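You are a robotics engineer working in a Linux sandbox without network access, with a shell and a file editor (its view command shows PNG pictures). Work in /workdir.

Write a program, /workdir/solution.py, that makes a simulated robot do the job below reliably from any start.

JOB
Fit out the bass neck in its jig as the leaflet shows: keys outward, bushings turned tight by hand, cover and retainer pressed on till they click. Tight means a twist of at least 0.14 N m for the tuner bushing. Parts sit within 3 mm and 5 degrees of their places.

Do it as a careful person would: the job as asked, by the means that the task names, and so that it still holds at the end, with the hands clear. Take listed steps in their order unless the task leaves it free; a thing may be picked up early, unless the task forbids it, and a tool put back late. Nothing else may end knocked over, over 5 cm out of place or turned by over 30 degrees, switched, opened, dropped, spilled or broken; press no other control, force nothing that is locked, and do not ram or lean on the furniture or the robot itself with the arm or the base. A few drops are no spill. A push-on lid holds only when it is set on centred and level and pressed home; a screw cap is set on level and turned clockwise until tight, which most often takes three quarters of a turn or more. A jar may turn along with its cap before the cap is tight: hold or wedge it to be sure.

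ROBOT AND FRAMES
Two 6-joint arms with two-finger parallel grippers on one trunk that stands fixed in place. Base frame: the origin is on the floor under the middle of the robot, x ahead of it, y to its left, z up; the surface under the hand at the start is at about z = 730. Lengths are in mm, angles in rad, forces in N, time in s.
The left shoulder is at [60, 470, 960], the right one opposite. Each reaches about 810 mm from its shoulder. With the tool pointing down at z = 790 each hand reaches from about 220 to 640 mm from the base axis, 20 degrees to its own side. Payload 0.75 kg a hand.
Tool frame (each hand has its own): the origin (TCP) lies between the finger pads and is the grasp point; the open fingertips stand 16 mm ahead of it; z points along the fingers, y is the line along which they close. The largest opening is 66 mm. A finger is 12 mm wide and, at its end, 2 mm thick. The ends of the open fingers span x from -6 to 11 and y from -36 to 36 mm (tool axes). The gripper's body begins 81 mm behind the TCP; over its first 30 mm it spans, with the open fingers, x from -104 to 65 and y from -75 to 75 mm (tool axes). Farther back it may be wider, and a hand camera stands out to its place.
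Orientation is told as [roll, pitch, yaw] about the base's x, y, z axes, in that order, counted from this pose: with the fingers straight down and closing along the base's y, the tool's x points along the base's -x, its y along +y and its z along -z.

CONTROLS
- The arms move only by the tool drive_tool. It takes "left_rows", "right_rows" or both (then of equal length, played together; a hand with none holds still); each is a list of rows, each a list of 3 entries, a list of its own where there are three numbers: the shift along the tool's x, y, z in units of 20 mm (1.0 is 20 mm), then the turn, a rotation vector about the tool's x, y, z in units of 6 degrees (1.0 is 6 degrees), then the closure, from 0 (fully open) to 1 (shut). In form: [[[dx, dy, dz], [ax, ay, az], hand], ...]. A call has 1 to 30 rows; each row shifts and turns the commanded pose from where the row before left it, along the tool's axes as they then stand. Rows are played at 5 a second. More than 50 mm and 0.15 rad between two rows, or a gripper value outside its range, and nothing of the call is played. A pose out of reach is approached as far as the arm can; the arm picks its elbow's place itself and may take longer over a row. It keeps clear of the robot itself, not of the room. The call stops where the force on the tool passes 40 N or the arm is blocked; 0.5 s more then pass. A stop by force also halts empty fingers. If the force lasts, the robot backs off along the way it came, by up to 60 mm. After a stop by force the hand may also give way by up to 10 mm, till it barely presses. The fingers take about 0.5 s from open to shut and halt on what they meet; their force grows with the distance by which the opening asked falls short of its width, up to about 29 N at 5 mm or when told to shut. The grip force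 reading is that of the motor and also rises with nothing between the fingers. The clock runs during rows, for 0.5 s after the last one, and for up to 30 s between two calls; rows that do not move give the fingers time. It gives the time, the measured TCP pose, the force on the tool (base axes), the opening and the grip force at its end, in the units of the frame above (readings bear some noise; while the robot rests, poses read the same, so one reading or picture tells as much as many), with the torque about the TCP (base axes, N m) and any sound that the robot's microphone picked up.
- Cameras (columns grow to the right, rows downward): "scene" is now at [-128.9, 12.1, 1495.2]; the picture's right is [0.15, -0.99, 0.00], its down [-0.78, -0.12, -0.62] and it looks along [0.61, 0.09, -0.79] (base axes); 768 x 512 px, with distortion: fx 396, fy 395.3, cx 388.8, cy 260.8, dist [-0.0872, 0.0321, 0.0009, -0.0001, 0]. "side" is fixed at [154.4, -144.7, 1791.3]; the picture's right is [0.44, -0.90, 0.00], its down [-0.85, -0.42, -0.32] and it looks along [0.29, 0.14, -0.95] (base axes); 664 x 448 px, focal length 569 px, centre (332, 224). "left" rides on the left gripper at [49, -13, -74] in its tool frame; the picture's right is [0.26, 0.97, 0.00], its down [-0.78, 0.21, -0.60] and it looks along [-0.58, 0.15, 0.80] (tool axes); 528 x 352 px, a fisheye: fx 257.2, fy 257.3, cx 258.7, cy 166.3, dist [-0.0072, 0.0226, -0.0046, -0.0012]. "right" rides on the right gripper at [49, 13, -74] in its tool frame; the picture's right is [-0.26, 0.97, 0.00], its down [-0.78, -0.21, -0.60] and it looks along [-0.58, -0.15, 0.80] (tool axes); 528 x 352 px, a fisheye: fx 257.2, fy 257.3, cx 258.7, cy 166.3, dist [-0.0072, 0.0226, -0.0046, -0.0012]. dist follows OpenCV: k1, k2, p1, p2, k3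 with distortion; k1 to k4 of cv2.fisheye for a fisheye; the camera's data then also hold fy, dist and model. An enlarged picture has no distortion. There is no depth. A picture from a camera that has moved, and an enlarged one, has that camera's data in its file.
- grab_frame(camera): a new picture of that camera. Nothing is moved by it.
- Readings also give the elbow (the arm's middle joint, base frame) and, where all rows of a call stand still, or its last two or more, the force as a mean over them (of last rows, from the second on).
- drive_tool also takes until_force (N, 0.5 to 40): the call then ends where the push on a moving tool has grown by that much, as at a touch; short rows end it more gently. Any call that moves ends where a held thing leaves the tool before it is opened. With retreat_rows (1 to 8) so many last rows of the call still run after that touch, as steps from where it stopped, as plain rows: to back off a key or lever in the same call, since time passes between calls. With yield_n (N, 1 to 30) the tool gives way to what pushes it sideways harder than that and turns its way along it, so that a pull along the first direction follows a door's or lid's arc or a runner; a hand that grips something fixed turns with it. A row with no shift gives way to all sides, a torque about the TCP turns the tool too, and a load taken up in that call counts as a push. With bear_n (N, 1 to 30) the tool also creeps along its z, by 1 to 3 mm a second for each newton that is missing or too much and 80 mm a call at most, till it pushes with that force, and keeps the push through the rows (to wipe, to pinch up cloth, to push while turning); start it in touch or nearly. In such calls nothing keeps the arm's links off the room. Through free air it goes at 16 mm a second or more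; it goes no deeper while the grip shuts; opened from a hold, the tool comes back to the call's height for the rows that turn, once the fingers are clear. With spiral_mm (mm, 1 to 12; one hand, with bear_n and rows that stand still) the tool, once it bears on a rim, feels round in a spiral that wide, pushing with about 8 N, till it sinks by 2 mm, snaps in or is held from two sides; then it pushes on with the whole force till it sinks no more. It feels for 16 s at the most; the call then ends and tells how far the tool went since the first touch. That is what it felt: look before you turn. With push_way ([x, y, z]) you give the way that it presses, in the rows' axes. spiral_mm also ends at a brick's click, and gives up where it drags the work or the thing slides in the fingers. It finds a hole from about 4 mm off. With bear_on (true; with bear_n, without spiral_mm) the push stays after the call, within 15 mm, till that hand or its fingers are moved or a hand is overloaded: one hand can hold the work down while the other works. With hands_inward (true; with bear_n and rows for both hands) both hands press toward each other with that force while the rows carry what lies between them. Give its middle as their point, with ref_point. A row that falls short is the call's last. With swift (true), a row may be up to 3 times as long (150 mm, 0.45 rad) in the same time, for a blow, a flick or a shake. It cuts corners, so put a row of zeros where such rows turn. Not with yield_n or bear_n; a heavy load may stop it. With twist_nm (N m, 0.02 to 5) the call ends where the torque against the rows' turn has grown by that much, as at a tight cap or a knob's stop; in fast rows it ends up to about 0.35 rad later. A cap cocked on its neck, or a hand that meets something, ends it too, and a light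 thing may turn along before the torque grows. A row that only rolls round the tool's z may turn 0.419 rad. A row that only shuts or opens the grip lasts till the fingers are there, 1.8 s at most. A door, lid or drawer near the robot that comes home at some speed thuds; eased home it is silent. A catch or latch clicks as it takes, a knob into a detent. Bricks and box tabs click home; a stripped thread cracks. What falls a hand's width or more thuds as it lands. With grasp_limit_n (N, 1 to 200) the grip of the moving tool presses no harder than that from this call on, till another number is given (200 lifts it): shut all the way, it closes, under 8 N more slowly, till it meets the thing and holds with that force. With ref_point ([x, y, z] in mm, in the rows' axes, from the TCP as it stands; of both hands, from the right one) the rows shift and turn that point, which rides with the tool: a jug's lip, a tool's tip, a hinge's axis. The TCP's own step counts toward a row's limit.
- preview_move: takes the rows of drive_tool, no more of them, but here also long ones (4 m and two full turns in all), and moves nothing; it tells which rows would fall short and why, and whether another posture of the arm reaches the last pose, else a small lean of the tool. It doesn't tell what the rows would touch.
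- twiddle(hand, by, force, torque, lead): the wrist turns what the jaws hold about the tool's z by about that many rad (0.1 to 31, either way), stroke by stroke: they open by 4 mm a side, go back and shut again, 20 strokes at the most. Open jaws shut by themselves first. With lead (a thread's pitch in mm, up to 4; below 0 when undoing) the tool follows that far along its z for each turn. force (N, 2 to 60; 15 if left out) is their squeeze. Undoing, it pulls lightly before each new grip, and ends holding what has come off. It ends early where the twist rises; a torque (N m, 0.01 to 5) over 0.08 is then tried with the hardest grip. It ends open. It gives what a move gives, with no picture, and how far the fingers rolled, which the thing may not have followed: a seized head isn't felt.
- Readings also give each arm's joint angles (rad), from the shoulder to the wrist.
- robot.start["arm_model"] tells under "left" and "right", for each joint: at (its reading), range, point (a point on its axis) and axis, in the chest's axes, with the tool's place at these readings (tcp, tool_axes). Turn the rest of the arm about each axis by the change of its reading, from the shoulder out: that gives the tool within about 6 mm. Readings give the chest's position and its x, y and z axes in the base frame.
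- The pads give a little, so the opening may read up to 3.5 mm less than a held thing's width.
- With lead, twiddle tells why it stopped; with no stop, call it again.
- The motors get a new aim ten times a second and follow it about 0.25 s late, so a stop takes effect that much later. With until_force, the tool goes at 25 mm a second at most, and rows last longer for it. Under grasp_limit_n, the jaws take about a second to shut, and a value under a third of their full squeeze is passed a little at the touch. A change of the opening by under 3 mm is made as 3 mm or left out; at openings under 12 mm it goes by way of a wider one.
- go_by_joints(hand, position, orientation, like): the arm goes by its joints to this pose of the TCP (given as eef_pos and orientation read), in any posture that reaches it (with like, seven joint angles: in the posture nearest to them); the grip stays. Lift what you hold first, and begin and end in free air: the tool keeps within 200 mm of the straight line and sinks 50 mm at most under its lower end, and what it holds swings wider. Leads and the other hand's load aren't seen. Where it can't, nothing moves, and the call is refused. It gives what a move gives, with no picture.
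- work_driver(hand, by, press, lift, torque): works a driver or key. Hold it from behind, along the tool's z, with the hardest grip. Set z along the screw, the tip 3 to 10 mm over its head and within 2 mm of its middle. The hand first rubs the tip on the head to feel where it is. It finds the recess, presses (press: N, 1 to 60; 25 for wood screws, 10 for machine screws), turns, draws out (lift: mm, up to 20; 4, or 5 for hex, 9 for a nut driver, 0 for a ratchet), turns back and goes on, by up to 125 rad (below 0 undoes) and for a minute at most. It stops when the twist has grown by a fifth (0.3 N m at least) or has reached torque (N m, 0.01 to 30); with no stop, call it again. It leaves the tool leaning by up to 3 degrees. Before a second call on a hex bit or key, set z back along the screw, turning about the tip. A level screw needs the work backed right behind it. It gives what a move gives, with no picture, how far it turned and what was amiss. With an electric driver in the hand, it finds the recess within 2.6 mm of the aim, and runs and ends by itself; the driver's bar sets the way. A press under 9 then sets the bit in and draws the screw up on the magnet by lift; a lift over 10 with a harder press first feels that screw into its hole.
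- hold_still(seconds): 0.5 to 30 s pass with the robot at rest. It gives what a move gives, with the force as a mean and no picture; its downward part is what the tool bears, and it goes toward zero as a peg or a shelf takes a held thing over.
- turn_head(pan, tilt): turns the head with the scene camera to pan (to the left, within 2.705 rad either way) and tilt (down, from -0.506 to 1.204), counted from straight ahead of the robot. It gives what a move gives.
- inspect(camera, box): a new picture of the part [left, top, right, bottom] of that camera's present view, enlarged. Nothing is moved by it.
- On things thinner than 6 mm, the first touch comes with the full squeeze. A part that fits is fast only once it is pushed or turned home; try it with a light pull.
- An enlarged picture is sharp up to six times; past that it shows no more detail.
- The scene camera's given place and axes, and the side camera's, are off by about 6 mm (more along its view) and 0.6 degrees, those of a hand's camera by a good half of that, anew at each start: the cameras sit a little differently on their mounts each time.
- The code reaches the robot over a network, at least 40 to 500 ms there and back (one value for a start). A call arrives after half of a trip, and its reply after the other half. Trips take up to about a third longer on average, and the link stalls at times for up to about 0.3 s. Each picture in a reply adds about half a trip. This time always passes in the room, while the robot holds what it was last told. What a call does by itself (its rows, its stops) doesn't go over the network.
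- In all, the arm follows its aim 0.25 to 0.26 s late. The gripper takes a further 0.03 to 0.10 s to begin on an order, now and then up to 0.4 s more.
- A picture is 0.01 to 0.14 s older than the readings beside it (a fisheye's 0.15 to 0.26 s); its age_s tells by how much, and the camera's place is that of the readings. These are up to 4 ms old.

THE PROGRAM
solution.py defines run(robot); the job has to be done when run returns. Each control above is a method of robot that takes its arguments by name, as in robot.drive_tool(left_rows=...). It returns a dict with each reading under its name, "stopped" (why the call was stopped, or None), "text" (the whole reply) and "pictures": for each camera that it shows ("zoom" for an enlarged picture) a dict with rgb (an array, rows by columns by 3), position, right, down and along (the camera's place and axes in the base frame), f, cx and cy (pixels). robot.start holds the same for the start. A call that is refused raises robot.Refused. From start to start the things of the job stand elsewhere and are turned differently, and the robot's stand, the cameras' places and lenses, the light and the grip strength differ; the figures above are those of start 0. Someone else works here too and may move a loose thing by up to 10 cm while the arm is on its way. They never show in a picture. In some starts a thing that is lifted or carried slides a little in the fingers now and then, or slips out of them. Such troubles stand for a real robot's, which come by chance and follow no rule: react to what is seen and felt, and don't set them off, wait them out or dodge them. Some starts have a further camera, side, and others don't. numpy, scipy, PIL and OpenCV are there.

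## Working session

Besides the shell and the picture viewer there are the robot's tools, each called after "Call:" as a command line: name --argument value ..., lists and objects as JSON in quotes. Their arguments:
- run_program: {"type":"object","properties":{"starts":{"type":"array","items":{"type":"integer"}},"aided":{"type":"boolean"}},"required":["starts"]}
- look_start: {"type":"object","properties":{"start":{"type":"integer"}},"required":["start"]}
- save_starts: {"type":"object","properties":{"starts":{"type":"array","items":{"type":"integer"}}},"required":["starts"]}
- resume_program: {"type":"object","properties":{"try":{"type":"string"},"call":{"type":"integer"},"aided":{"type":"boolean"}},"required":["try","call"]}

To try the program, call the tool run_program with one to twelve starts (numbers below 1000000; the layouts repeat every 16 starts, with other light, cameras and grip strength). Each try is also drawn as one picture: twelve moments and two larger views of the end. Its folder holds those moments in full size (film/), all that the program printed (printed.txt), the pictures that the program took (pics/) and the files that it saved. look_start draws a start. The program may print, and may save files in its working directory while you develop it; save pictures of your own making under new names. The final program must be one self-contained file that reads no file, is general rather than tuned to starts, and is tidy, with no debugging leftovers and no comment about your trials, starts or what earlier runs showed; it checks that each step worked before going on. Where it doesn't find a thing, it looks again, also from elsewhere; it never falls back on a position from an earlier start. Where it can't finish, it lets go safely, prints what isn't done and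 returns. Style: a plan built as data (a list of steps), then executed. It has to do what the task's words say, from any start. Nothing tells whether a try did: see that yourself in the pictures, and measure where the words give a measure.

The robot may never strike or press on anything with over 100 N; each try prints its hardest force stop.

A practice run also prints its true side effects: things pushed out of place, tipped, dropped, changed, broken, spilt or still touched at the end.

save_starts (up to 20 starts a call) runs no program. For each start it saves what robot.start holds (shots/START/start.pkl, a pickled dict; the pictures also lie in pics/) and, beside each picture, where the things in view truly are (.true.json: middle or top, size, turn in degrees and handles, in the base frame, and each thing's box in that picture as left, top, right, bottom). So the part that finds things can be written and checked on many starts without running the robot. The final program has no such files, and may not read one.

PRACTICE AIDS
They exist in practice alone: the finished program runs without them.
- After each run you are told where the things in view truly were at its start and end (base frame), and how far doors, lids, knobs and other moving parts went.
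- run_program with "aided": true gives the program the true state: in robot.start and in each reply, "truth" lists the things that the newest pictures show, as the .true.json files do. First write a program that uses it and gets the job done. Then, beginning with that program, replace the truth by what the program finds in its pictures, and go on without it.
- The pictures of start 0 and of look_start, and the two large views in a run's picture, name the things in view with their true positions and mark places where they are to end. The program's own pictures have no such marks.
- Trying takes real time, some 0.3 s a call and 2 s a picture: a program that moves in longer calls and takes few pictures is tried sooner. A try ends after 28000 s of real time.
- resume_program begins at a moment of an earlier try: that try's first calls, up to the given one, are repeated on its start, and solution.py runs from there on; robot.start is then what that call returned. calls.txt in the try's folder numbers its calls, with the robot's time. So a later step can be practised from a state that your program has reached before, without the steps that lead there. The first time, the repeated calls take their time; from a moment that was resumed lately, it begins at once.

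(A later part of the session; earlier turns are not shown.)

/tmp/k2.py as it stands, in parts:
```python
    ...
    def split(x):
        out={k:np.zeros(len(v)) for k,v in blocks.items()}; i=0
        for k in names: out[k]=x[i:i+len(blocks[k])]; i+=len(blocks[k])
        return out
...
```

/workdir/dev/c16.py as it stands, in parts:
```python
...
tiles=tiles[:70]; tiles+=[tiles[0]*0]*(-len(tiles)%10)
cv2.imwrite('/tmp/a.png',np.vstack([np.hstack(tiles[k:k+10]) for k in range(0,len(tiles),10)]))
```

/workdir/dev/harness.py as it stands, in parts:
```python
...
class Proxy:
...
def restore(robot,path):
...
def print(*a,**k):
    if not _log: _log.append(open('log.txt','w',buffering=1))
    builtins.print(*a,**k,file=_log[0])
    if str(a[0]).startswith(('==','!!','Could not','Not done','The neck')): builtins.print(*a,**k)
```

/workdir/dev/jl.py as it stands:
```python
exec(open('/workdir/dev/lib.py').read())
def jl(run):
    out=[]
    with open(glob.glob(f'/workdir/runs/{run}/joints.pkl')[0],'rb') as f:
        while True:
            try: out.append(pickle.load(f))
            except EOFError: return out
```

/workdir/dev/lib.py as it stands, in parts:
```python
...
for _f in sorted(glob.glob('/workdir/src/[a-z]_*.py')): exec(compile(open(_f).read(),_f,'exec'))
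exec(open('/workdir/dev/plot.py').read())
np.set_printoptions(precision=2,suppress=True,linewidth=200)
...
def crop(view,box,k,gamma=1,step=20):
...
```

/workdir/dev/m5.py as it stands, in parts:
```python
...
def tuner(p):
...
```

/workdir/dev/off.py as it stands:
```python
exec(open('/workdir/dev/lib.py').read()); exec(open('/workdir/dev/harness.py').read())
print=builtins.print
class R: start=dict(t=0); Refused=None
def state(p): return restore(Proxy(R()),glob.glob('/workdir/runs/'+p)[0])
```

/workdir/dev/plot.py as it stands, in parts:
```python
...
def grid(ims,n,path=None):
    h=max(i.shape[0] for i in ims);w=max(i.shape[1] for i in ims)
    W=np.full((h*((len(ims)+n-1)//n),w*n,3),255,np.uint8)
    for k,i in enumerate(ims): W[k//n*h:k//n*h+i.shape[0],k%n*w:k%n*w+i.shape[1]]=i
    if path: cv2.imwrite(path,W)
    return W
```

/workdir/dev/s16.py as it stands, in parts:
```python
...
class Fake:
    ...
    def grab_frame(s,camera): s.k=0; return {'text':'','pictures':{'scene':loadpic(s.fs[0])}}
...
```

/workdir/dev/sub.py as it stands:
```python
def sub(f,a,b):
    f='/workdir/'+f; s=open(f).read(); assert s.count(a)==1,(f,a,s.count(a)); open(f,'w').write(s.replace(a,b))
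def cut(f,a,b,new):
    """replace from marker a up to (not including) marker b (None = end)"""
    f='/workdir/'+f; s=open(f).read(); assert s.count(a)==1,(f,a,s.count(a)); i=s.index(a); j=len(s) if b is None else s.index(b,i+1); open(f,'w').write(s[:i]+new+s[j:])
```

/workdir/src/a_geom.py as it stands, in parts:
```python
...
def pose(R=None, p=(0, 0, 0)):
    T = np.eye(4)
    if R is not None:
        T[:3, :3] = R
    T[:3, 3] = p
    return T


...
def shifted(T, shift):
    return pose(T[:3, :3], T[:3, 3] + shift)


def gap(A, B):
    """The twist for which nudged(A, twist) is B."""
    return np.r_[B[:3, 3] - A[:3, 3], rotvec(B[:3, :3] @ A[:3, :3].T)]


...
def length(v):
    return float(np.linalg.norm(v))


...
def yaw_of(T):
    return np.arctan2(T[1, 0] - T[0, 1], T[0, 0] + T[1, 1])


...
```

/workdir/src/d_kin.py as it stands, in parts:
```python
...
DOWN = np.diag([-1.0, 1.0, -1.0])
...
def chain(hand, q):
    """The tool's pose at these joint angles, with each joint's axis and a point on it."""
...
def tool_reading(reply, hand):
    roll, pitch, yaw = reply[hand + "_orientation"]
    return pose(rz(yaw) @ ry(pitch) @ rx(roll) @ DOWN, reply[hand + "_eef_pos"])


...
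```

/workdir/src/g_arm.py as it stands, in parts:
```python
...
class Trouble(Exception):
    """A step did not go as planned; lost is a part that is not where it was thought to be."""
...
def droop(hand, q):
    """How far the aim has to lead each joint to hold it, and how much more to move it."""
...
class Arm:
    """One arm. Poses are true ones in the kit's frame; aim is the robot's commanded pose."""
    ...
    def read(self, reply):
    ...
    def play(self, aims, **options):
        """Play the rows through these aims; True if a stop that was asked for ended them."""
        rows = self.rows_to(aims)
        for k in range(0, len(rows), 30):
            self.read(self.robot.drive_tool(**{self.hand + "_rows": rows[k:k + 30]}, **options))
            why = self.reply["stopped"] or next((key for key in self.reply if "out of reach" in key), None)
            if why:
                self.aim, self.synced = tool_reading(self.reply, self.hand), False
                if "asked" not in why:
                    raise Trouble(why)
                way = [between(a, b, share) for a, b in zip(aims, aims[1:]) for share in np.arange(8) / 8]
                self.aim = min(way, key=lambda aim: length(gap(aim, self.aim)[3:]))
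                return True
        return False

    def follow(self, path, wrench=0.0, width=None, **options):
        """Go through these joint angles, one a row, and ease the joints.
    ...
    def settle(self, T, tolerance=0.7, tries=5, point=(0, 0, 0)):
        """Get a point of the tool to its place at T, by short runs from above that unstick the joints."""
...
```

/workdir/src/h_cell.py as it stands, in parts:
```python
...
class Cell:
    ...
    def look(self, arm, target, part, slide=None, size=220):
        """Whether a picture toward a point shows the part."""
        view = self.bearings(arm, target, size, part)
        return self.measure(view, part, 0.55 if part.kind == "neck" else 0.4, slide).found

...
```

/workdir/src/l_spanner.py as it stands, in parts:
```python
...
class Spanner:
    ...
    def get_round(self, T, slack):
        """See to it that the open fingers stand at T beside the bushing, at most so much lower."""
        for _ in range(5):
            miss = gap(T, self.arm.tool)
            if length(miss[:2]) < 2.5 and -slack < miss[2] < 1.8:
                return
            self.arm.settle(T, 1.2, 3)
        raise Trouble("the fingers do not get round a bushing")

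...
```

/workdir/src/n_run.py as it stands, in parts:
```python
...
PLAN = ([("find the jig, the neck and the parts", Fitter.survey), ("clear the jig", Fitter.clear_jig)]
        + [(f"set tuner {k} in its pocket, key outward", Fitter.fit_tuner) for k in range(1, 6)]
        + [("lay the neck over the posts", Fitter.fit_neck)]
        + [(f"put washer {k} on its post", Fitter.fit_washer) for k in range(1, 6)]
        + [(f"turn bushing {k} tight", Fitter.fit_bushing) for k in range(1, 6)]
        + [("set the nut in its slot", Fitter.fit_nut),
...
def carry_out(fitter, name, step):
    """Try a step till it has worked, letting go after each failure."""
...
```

```bash
cd /workdir; cat > dev/raw <<'EOF'
#!/usr/bin/env python
# raw RUN n1,n2,... [cols] [crop x0,y0,x1,y1] [size]: raw hand pictures -> /tmp/a.png
import sys,pickle,glob,cv2,numpy as np
exec(open('/workdir/dev/plot.py').read())
d=sorted(glob.glob('/workdir/runs/'+sys.argv[1]+'*'))[0]; ims=[]
for n in sys.argv[2].split(','):
    im=cv2.imdecode(pickle.load(open(f'{d}/view_{int(n):04d}.pkl','rb'))['pic']['rgb'],1)[...,::-1].copy()
    if len(sys.argv)>4: x0,y0,x1,y1=map(int,sys.argv[4].split(',')); im=im[y0:y1,x0:x1]
    s=int(sys.argv[5]) if len(sys.argv)>5 else 400
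    im=cv2.resize(im,(s*im.shape[1]//im.shape[0],s),interpolation=cv2.INTER_AREA); cv2.putText(im,n,(3,14),0,.5,(0,255,255)); ims.append(im)
grid(ims,int(sys.argv[3]) if len(sys.argv)>3 else 3,'/tmp/a.png')
EOF
chmod +x dev/raw; dev/raw 048_start8 570,578,588,617,626,661 3 130,130,400,400 360;  dev/lg 048_start8 626 661 | grep -v settle | cut -c1-75 | sed 's/push //' | paste - - | cut -c1-150
```

```text
[626] look r kit:0.82/175 neck:0.92/964 tuner:0.64/487 bushing:0.72/593 d[-	[632] [0.81 -0.87 0.35] F [-4.2 -10.1 0.7] w 18.2 Mz 0.01
[633] [1.56 0.52 -0.06] F [4. 3.2 -0.7] w 34.2 Mz 0.02	[634] [1.4 -0.43 0.48] F [-4.7 -9.6 0.2] w 18.2 Mz 0.03
[635] [-0.58 0.32 1.52] F [-0.5 1. 0.4] w 34.2 Mz 0.02	[636] [0.59 -0.1 -0.13] F [-2.6 -4.4 -0.3] w 17.9 Mz -0.00
[637] [0.71 0.84 0.63] F [-1.4 -2.3 0.4] w 33.9 Mz 0.01	[638] [0.44 -0.42 0.54] F [-5.1 -8.1 -0.5] w 18.2 Mz 0.05
[639] [-0.47 0.22 1.64] F [-1.5 -0.4 -1.3] w 34.2 Mz -0.00	[640] [0.59 -0.31 -0.49] F [-0.6 -2.3 -0.4] w 17.9 Mz -0.02
[641] [1.94 1.54 0.42] F [5.8 4.5 0.4] w 33.9 Mz -0.00	[642] [0.79 -0.85 -1.16] F [-3.2 -6.5 -1.5] w 17.9 Mz 0.09
[643] [0.64 0.74 1.54] F [-5.4 -4.2 0.2] w 33.9 Mz 0.02	[644] [0.38 -0.76 -0.27] F [0.9 -0.7 0.1] w 17.9 Mz 0.06
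[645] [-0.07 -0.37 2.74] F [-5.1 -4.6 -0.5] w 33.9 Mz 0.02	[649] [0.22 -0.5 -0.33] F [-1. -4.7 0.3] w 18.2 Mz 0.03
[650] [-0.61 -0.47 1.33] F [0.3 0.1 -0.6] w 34.2 Mz 0.02	[651] [1.25 -2.96 0.07] F [-3.1 -1. 0.6] w 17.9 Mz -0.18 STOP
[652] [0.37 0.5 -0.2] F [-7.6 -7. 2.9] w 17.6 Mz 0.18	[653] [0.48 0.22 -0.02] F [-6.3 -5.7 5.] w 17.9 Mz 0.20
[654] [0.62 0.06 -0.07] F [-6. -5.5 6.4] w 17.9 Mz 0.25	[655] [0.21 0.09 -0.08] F [-7.7 -9.3 3.9] w 18.2 Mz 0.29
[656] [0.3 0.14 -0.07] F [-4.3 -4.5 5.6] w 18.2 Mz 0.26	[657] [0.14 0.12 -0.03] F [-4.5 -5.1 -0.1] w 18.2 Mz 0.33
[658] [0.43 1.05 -0.09] F [-2.7 -4.2 4.2] w 18.9 Mz 0.36	[659] grip 34 -> 33.9 0.1
[660] move [-1.13 -0.55 -6.74] F [-3.1 -4.1 -1.4]	[661] look r kit:0.80/346 neck:0.88/854 tuner:0.55/466 bushing:0.68/532 d[0
#### step 16 turn bushing 4 tight call 661 t 1684.7	
```

View /tmp/a.png

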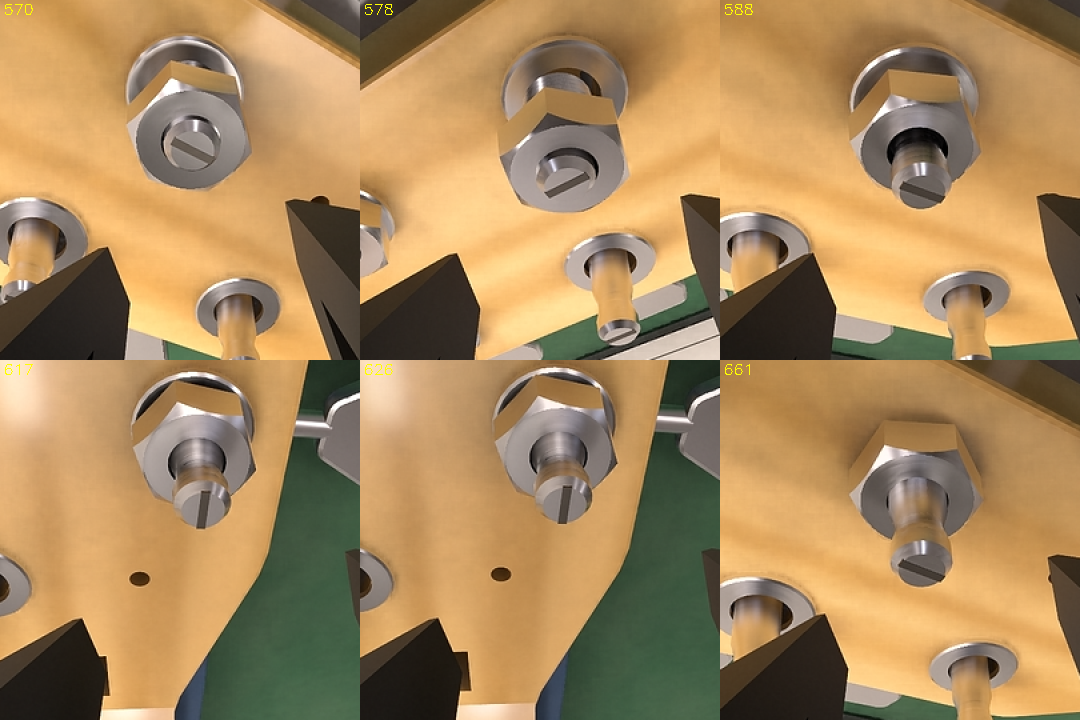

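```bash
cd /workdir; cat > dev/turns.py <<'EOF'
exec(open('/workdir/dev/jl.py').read())
import re
for run in sys.argv[1:]:
    marks=[(int(m[2]),m[1]) for m in re.finditer(r'#### step \d+ turn (bushing \d).*call (\d+)',open(f'/workdir/runs/{run}/log.txt').read())]
    hs=[(int(m[1]),5+float(m[2])) for m in re.finditer(r'\[(\d+)\] look.*tuner.*bushing:\S+ d\[\S+ \S+ (\S+) ',open(f'/workdir/runs/{run}/log.txt').read())]
    R=[r for r in jl(run) if r['by']=='swing']
    for (c,n),(e,_) in zip(marks,marks[1:]+[(9999,0)]):
        ev=[(k,f'h{h:.1f}') for k,h in hs if c<k<=e]; t=0
        for r in R:
            if c<r['call']<=e:
                a=yaw_of(chain(r['hand'],r['q0'])[0]@pose(DOWN)); b=yaw_of(chain(r['hand'],r['q'])[0]@pose(DOWN)); d=(a-b+.5)%(2*np.pi)-.5
                t+=d/2/np.pi*(r['w']>15); ev.append((r['call'],f'STOP@{t:.2f}' if r['stop'] else t))
        ev.sort(key=lambda x:x[0]); out=[]
        for i,(k,v) in enumerate(ev):
            if isinstance(v,str): out.append(v)
            elif i+1==len(ev) or str(ev[i+1][1])[0]=='h': out.append(f't{v:.2f}')
        print(run,n,*out)
EOF
python dev/turns.py 048_start8 048_start12; dev/lg 048_start8 589 616 | grep -v settle | cut -c1-75 | sed 's/push //' | paste - - | cut -c1-150
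```

```text
048_start8 bushing 1 h9.9 h3.1 STOP@4.03 t4.10 h-0.7
048_start8 bushing 2 h8.9 h3.9 t2.55 h0.3 STOP@4.02 t4.09 h-0.4
048_start8 bushing 3 h9.3 h10.3 h3.9 t2.67 h0.4 t3.00 h0.1 STOP@5.60 t5.68 h-0.2
048_start8 bushing 4 h10.4 h10.6 h4.5 t3.45 h1.1 STOP@4.04 STOP@4.30 t4.44 h0.7 STOP@4.45 STOP@4.55 t4.77 h2.0
048_start12 bushing 1 h2.9 STOP@4.02 t4.08 h-0.9
048_start12 bushing 2 h11.0 h3.9 t2.25 h0.5 STOP@4.06 STOP@4.19 t4.21 h-1.0
048_start12 bushing 3 h10.2 h9.7 h9.1 h9.7 h3.6 t1.95 h1.7 STOP@4.04 t4.16 h0.4 STOP@4.16 STOP@4.28 t4.48
[592] [0.18 -0.33 0.53] F [1.2 -0.1 -0.3] w 18.2 Mz -0.01	[593] [1.95 1.47 4.47] F [-0.1 0.3 1.] w 34.2 Mz -0.01
[600] [0.67 -0.37 -0.18] F [-4.4 -7.5 0.2] w 18.2 Mz -0.01	[601] [1.03 0.85 1.77] F [2.1 1.2 -0.2] w 34.2 Mz 0.03
[602] [0.93 -0.32 -0.95] F [1.4 1.3 -0.8] w 17.9 Mz 0.01	[603] [0.96 0.54 0.2] F [-4.7 -2.1 0.7] w 33.9 Mz -0.01
[604] [0.99 -0.13 -0.46] F [-1.9 -4.4 0.4] w 18.2 Mz 0.01	[605] [-0.26 -0.49 -0.4] F [-0.8 -0.8 -0.4] w 34.2 Mz 0.02
[606] [0.78 -0.38 -0.21] F [-0.8 -2.4 0.2] w 18.2 Mz 0.07	[607] [0.23 0.73 -0.12] F [0.9 1.5 -0.3] w 34.2 Mz -0.00
[608] [0.25 -0.3 -0.74] F [-2.8 -5. 1.] w 18.2 Mz 0.03	[609] [-0.49 0.75 0.32] F [-7.3 -4.4 -0.8] w 34.2 Mz 0.02
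[610] [0.42 -0.02 -0.16] F [-3.5 -4.5 0.3] w 17.9 Mz 0.01	[611] [-0.59 -0.05 0.42] F [2.5 1.8 -0.5] w 33.9 Mz 0.02
[612] [0.23 -0.33 -0.46] F [-1.8 -4. 0.7] w 18.2 Mz 0.02	[613] [2.17 0.34 1.96] F [-6.6 -4.4 -0.4] w 34.2 Mz 0.03
Could not turn bushing 3 tight: the fingers do not get round a bushing.	!! at call 614
[615] grip 40 -> 40.0 0.1	spanner right tilt 25 from 110 to -10 stretch [556, 503, 546]
```

```bash
cd /workdir; cat > /tmp/t.py <<'EOF'
exec(open('/workdir/dev/jl.py').read())
np.set_printoptions(precision=1,suppress=True,linewidth=220)
K=np.array([1,1,1,1e3,1e3,1e3])
def off(r): 
    sag,_=droop(r['hand'],r['q']); return gap(chain(r['hand'],r['q'])[0],chain(r['hand'],r['aim']-sag)[0])*K
for run in ('048_start8','048_start12'):
    R=[r for r in jl(run) if r['hand']=='right']
    for i,r in enumerate(R):
        if r['stop']:
            nx=[]
            for s in R[i+1:i+40]:
                if s['stop'] or s['by']=='cross': break
                if s['by'] in('settle','tighten'): nx.append(off(s))
            before=np.mean([off(s) for s in R[i-8:i] if s['by'] in('settle','tighten')] or [np.zeros(6)],0)
            if nx: print(r['call'],'believed',off(r),'start',off(R[i-1])[:3],'before',before[:3],'after',np.mean(nx[-4:],0),len(nx))
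EOF
python /tmp/t.py; grep checkpoint runs/048_start8/log.txt | tail -8
```

```text
526 believed [ -6.9  -2.9 -19.5 -17.5  28.1   5.5] start [-1.7  0.7 -2.1] before [-0.6  0.9 -1.3] after [ -6.5  -2.4 -17.5 -16.   22.4 -17.8] 9
771 believed [ -3.7  -0.1 -10.1 -11.6  17.5 -11.8] start [ 0.2  1.8 -0.6] before [ 0.9  2.1 -0.6] after [ -2.7   0.6  -6.6  -5.9  11.9 -25. ] 6
800 believed [-3.1  1.7 -3.3 -0.4  8.3  2. ] start [-1.5  0.9 -6.1] before [-1.5  0.9 -6.1] after [-4.5  3.1  0.1  0.7  2.6  0.5] 7
828 believed [ 0.5  2.3 -0.5  3.6  8.8 -6.7] start [-0.   1.8 -0.7] before [-3.   2.6  0.1] after [-0.2  2.   3.   4.4 -2.2 -9.7] 3
844 believed [-1.7  2.5  4.9  7.8  0.8 -5.7] start [0.4 1.9 3.1] before [-0.2  2.   3. ] after [ -2.2   2.6   8.2   8.7   0.3 -17.8] 7
650 believed [ -6.5  -1.7 -21.3 -13.2  40.2   4.9] start [ 0.2 -0.8 -3.9] before [ 0.9 -0.  -2.2] after [ -5.1  -1.  -18.2  -9.5  31.6  -4. ] 6
795 believed [ -9.5  -3.4 -22.   -6.3  32.6   1.3] start [-2.9 -1.9 -4.6] before [-1.9 -1.1 -3.2] after [ -8.2  -2.3 -18.5  -6.1  27.1  -7.1] 6
840 believed [-0.1  0.5  0.2  4.4  1.8  3.7] start [0.4 0.2 0.1] before [0.4 0.2 0.1] after [ 1.2  1.6  1.1  4.9 -6.3 -6.6] 2
861 believed [ 1.5  1.4 -0.3 13.2  8.1 -4.9] start [0.6 1.4 1.1] before [1.2 1.6 1.1] after [ 0.9  1.3  3.1  7.7 -4.7 -2.1] 2
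-- checkpoint r512 call 512 t 1273.2
-- checkpoint 14 call 545 t 1358.5
-- checkpoint r616 call 616 t 1553.1
-- checkpoint r625 call 625 t 1575.8
-- checkpoint 15 call 661 t 1684.7
-- checkpoint r759 call 759 t 1930.1
-- checkpoint r822 call 822 t 2049.2
-- checkpoint r877 call 877 t 2141.4
```

```bash
cd /workdir; python - <<'EOF'
exec(open('/workdir/dev/sub.py').read())
cut('src/g_arm.py','''                self.aim, self.synced = tool_reading(self.reply, self.hand), False''','''        return False

    def follow''','''                self.aim, self.synced = tool_reading(self.reply, self.hand), False
                if "asked" not in why:
                    raise Trouble(why)
                self.aim = shifted(chain(self.hand, self.q + droop(self.hand, self.q)[0])[0], -3 * Z)
                return True
''')
sub('src/l_spanner.py','self.arm.settle(T, 1.2, 3)','self.arm.settle(T, 0.0, 1)')
sub('src/l_spanner.py','''        for _ in range(5):
            miss = gap(T, self.arm.tool)''','''        for _ in range(12):
            miss = gap(T, self.arm.tool)''')
EOF
cat > dev/e22.py <<'EOF'
def near(rb,xy,r=30):
    th=rb.truth['things'] if isinstance(rb.truth,dict) else rb.truth
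    return ' | '.join(f"{t['name'].split()[-1][:4]} {np.round(t['centre'],1)} z{np.round(t['foot_top_z'],1)} y{t['yaw']:.0f} t{t['tilt']:.1f}" for t in th if length(np.array(t['centre'][:2])-xy)<r or 'neck' in t['name'])
def run(robot):
    rb=Proxy(robot); f=restore(rb,'/workdir/runs/048_start8/state_r625.pkl')[0]
    fol=Arm.follow
    def g(s,*a,**k):
        r=fol(s,*a,**k)
        p=rb.grab_frame(camera='right'); cv2.imwrite(f'p_{rb.calls:04d}.png',np.asarray(p['pictures']['right']['rgb'])[...,::-1]); print('   T',near(rb,(468,-41)))
        return r
    Arm.follow=g
    carry_out(f,*PLAN[15])
    print('== done',rb.calls)
EOF
dev/mk dev/e22.py
```

```text
(no output)
```

Call:
resume_program --try "048_start8" --call 625 --aided true

```text
start 8: the program ran to its end; ended at 1639 s after 43 calls; force stops 0; side effects: none; picture: runs/049_start8/film.png
truly, at the start (base frame, mm): bass neck middle [344.0, 195.0, 753.0], turned -90.0 degrees; bass tuner middle [642.0, 551.0, 764.0], turned -123.0 degrees; tuner washer middle [416.0, 425.0, 749.0], turned -90.0 degrees; bass tuner middle [590.0, 428.0, 766.0], turned -90.0 degrees; tuner washer middle [416.0, 369.0, 749.0], turned -90.0 degrees; bass tuner middle [647.0, 375.0, 766.0], turned 88.0 degrees; tuner washer middle [416.0, 313.0, 749.0], turned -90.0 degrees; bass tuner middle [590.0, 304.0, 766.0], turned -90.0 degrees; tuner washer middle [416.0, 257.0, 749.0], turned -90.0 degrees; bass tuner middle [677.0, 234.0, 766.0], turned -79.0 degrees; tuner washer middle [416.0, 201.0, 749.0], turned -90.0 degrees; bone nut middle [354.0, -303.0, 734.0], turned 92.0 degrees; tuner bushing middle [404.0, -165.0, 748.0], turned -136.0 degrees; tuner bushing middle [418.0, -329.0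, 738.0], turned 15.0 degrees; tuner bushing middle [478.0, -189.0, 748.0], turned 52.0 degrees; tuner bushing middle [514.0, -265.0, 748.0], turned 176.0 degrees
truly, at the end (base frame, mm): bass neck middle [488.0, 195.0, 780.0], turned -90.0 degrees; bass tuner middle [444.0, -87.0, 778.0], turned 87.0 degrees; tuner washer middle [466.0, -95.0, 783.0], turned 161.0 degrees; bass tuner middle [533.0, -116.0, 778.0], turned -92.0 degrees; tuner washer middle [512.0, -109.0, 783.0], turned 119.0 degrees; bass tuner middle [445.0, -36.0, 778.0], turned 89.0 degrees; tuner washer middle [513.0, -57.0, 783.0], turned -162.0 degrees; bass tuner middle [533.0, -63.0, 778.0], turned -88.0 degrees; tuner washer middle [512.0, -5.0, 783.0], turned 162.0 degrees; bass tuner middle [533.0, -11.0, 778.0], turned -88.0 degrees; tuner washer middle [466.0, -43.0, 783.0], turned -166.0 degrees; bone nut middle [354.0, -303.0, 734.0], turned 92.0 degrees; tuner bushing middle [466.0, -95.0, 782.0], turned 143.0 degrees; tuner bushing middle [418.0, -329.0, 738.0], turned 15.0 degrees; tuner bushing middle [466.0, -43.0, 782.0], turned 10.0 degrees; tuner bushing middle [512.0, -109.0, 782.0], turned 148.0 degrees
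== done 668
```

```bash
cd /workdir; grep -E "^   T|push" runs/049_start8/log.txt | sed -e 's/  */ /g' | cut -c1-330 | awk 'NR<5 || /push/ {print; next} {n=split($0,a,"|"); s=""; for(i=2;i<=n;i++) if (a[i] ~ /wash|bush/) s=s a[i]; print s}' | head -60
```

```text
 T neck [489. 196. 780.] z[767. 794.] y-90 t0.0 | tune [446. -35. 778.] z[752. 804.] y88 t0.0 | wash [467. -43. 783.] z[782. 784.] y-165 t0.0 | bush [467. -43. 783.] z[775. 792.] y50 t0.0
 T neck [489. 196. 780.] z[767. 794.] y-90 t0.0 | tune [446. -35. 778.] z[752. 804.] y88 t0.0 | wash [467. -43. 783.] z[782. 784.] y-165 t0.0 | bush [467. -43. 783.] z[775. 792.] y50 t0.0
 [631] push [ 0.87 -1.04 0.21] F [-2.8 -5.1 -0.1] w 17.9 Mz -0.01 
 T neck [489. 196. 780.] z[767. 794.] y-90 t0.0 | tune [446. -35. 778.] z[752. 804.] y87 t0.0 | wash [467. -43. 783.] z[782. 784.] y-165 t0.0 | bush [467. -43. 783.] z[775. 792.] y-10 t0.0
 [633] push [-1.13 0.88 1.04] F [ 0.2 -0.1 -0.3] w 33.9 Mz 0.02 
 wash [467. -43. 783.] z[782. 784.] y-165 t0.0  bush [467. -43. 783.] z[774. 791.] y-10 t0.0
 [635] push [ 1.17 -0.99 0.13] F [-3.2 -4.3 0.3] w 17.9 Mz -0.01 
 wash [467. -43. 783.] z[782. 784.] y-165 t0.0  bush [467. -43. 783.] z[774. 791.] y-130 t0.0
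 [637] push [0.02 0.08 0.4 ] F [1.5 1. 0. ] w 33.9 Mz 0.03 
 wash [467. -43. 783.] z[782. 784.] y-165 t0.0  bush [467. -43. 783.] z[774. 791.] y-130 t0.0
 [639] push [ 0.98 -0.75 -0.45] F [-0.3 -2.9 0.7] w 17.9 Mz 0.00 
 wash [467. -43. 783.] z[782. 784.] y-165 t0.0  bush [467. -43. 782.] z[774. 791.] y110 t0.0
 [641] push [1.28 2.22 3.71] F [-7.8 -4.6 0. ] w 33.9 Mz -0.05 
 wash [467. -43. 783.] z[782. 784.] y-165 t0.0  bush [467. -43. 782.] z[774. 791.] y110 t0.0
 wash [467. -43. 783.] z[782. 784.] y-165 t0.0  bush [467. -43. 782.] z[774. 791.] y110 t0.0
 [645] push [ 1.81 -1.64 0.33] F [-0.5 0.4 2. ] w 17.9 Mz -0.09 STOP
 wash [467. -43. 783.] z[782. 784.] y-165 t0.0  bush [467. -43. 782.] z[774. 791.] y39 t0.0
 [647] push [ 0.25 -0.7 0.03] F [ 8. 8.3 -0.4] w 17.9 Mz 0.15 
 wash [467. -43. 783.] z[782. 784.] y-165 t0.0  bush [467. -43. 782.] z[774. 791.] y37 t0.0
 [649] push [-0.28 -0.81 0.23] F [6.8 8.4 1.3] w 17.9 Mz 0.10 
 wash [467. -43. 783.] z[782. 784.] y-165 t0.0  bush [467. -43. 782.] z[773. 791.] y34 t0.0
 [651] push [-0.24 -0.6 0.34] F [ 7.9 8.4 -1.6] w 17.9 Mz 0.24 
 wash [467. -43. 783.] z[782. 784.] y-165 t1.0  bush [467. -43. 782.] z[773. 791.] y30 t1.0
 [653] push [-0.71 -0.59 0.01] F [ 6.8 7.2 -2.4] w 17.9 Mz 0.22 
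 wash [466. -43. 783.] z[782. 784.] y-165 t2.0  bush [466. -43. 782.] z[773. 791.] y27 t2.0
 [655] push [-0.36 -0.22 0.06] F [7.2 7.3 0.5] w 18.2 Mz 0.28 
 wash [465. -43. 783.] z[782. 784.] y-165 t2.0  bush [466. -43. 782.] z[773. 791.] y23 t2.0
 [657] push [-0.27 -0.13 -0.05] F [3.8 2.7 0.2] w 18.2 Mz 0.24 
 wash [465. -43. 783.] z[782. 785.] y-165 t2.0  bush [466. -43. 782.] z[773. 792.] y20 t2.0
 [659] push [-0.53 -0.12 0.14] F [4. 2.5 0.3] w 18.2 Mz 0.26 
 wash [465. -43. 783.] z[782. 785.] y-166 t3.0  bush [465. -43. 783.] z[773. 792.] y16 t3.0
 [661] push [-0.06 -0.17 0.12] F [ 3.6 0.4 -1.5] w 18.2 Mz 0.41 
 wash [464. -43. 783.] z[782. 785.] y-166 t3.0  bush [465. -43. 783.] z[774. 792.] y13 t3.0
 [663] push [-0.36 -0.04 -0.07] F [2.9 1. 0.5] w 18.2 Mz 0.42 
 wash [464. -43. 783.] z[782. 785.] y-166 t3.0  bush [465. -43. 783.] z[773. 792.] y10 t3.0
 wash [466. -43. 783.] z[782. 784.] y-166 t0.0  bush [466. -43. 782.] z[773. 790.] y10 t0.0
```

```bash
cd /workdir; cat > /tmp/t.py <<'EOF'
exec(open('/workdir/dev/off.py').read())
for p in ('047_start8/state_12.pkl','047_start8/state_13.pkl','047_start8/state_14.pkl','047_start8/state_r73*.pkl','048_start8/state_r625.pkl','048_start8/state_15.pkl','048_start8/state_r759.pkl'):
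    f,_=state(p); th=f.robot.truth; th=th['things'] if isinstance(th,dict) else th
    print(p,[(t['name'].split()[-1][:4],t['centre'],t['yaw'],t['tilt']) for t in th if 'wash' in t['name']])
print(th[0])
EOF
python /tmp/t.py; python -c "
from PIL import Image
im=Image.open('/workdir/runs/047_start8/film.png'); print(im.size)
w,h=im.size; im.crop((0,int(h*.55),w,h)).save('/tmp/a.png')"
```

```text
047_start8/state_12.pkl [('wash', [513.0, -108.0, 783.0], 169.0, 0), ('wash', [513.0, -56.0, 783.0], 162.0, 0), ('wash', [468.0, -95.0, 783.0], 151.0, 0), ('wash', [514.0, -4.0, 783.0], -49.0, 0), ('wash', [467.0, -44.0, 783.0], -46.0, 0)]
047_start8/state_13.pkl [('wash', [514.0, -107.0, 783.0], -153.0, 0), ('wash', [512.0, -56.0, 783.0], 161.0, 0), ('wash', [467.0, -95.0, 783.0], 137.0, 0), ('wash', [514.0, -4.0, 783.0], -49.0, 0), ('wash', [467.0, -41.0, 783.0], -63.0, 0)]
047_start8/state_14.pkl [('wash', [514.0, -107.0, 772.0], 51.0, 0), ('wash', [512.0, -56.0, 788.0], 162.0, 0), ('wash', [467.0, -94.0, 788.0], 137.0, 0), ('wash', [514.0, -3.0, 787.0], -50.0, 0), ('wash', [467.0, -41.0, 788.0], -57.0, 0)]
047_start8/state_r73*.pkl [('wash', [513.0, -106.0, 772.0], 51.0, 1), ('wash', [513.0, -55.0, 788.0], 151.0, 1), ('wash', [466.0, -92.0, 787.0], 137.0, 1), ('wash', [513.0, -3.0, 788.0], -70.0, 1), ('wash', [466.0, -40.0, 787.0], 20.0, 1)]
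048_start8/state_r625.pkl [('wash', [467.0, -95.0, 783.0], 161.0, 0), ('wash', [513.0, -109.0, 783.0], 119.0, 0), ('wash', [513.0, -56.0, 783.0], 176.0, 0), ('wash', [512.0, -4.0, 783.0], 163.0, 0), ('wash', [467.0, -43.0, 783.0], -165.0, 0)]
048_start8/state_15.pkl [('wash', [468.0, -94.0, 784.0], 161.0, 0), ('wash', [514.0, -108.0, 784.0], 119.0, 0), ('wash', [513.0, -55.0, 784.0], 177.0, 0), ('wash', [512.0, -4.0, 784.0], 162.0, 0), ('wash', [531.0, -46.0, 731.0], -165.0, 0)]
048_start8/state_r759.pkl [('wash', [467.0, -95.0, 784.0], 161.0, 0), ('wash', [513.0, -108.0, 784.0], 119.0, 0), ('wash', [513.0, -56.0, 784.0], 164.0, 0), ('wash', [512.0, -4.0, 784.0], 162.0, 0), ('wash', [530.0, -46.0, 731.0], -165.0, 0)]
{'name': 'bass neck', 'centre': [489.0, 196.0, 781.0], 'size': [659.0, 84.0, 26.0], 'yaw': -90.0, 'tilt': 0, 'foot_top_z': [767.0, 795.0]}
(1280, 1000)
```

```bash
cd /workdir && wc -l src/*.py && ls runs | tail -20
```

```text
   121 src/a_geom.py
   142 src/b_shape.py
   170 src/c_view.py
    72 src/d_kin.py
   143 src/e_parts.py
    52 src/f_belief.py
   211 src/g_arm.py
   268 src/h_cell.py
   192 src/i_plan.py
   365 src/j_survey.py
   181 src/k_hands.py
   109 src/l_spanner.py
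   190 src/m_job.py
    32 src/n_run.py
  2248 total
042_start5
043_start5
044_start0
044_start12
044_start3
044_start7
045_start1
045_start10
045_start15
045_start4
046_start15
047_start11
047_start3
047_start7
047_start8
048_start11
048_start12
048_start7
048_start8
049_start8
```

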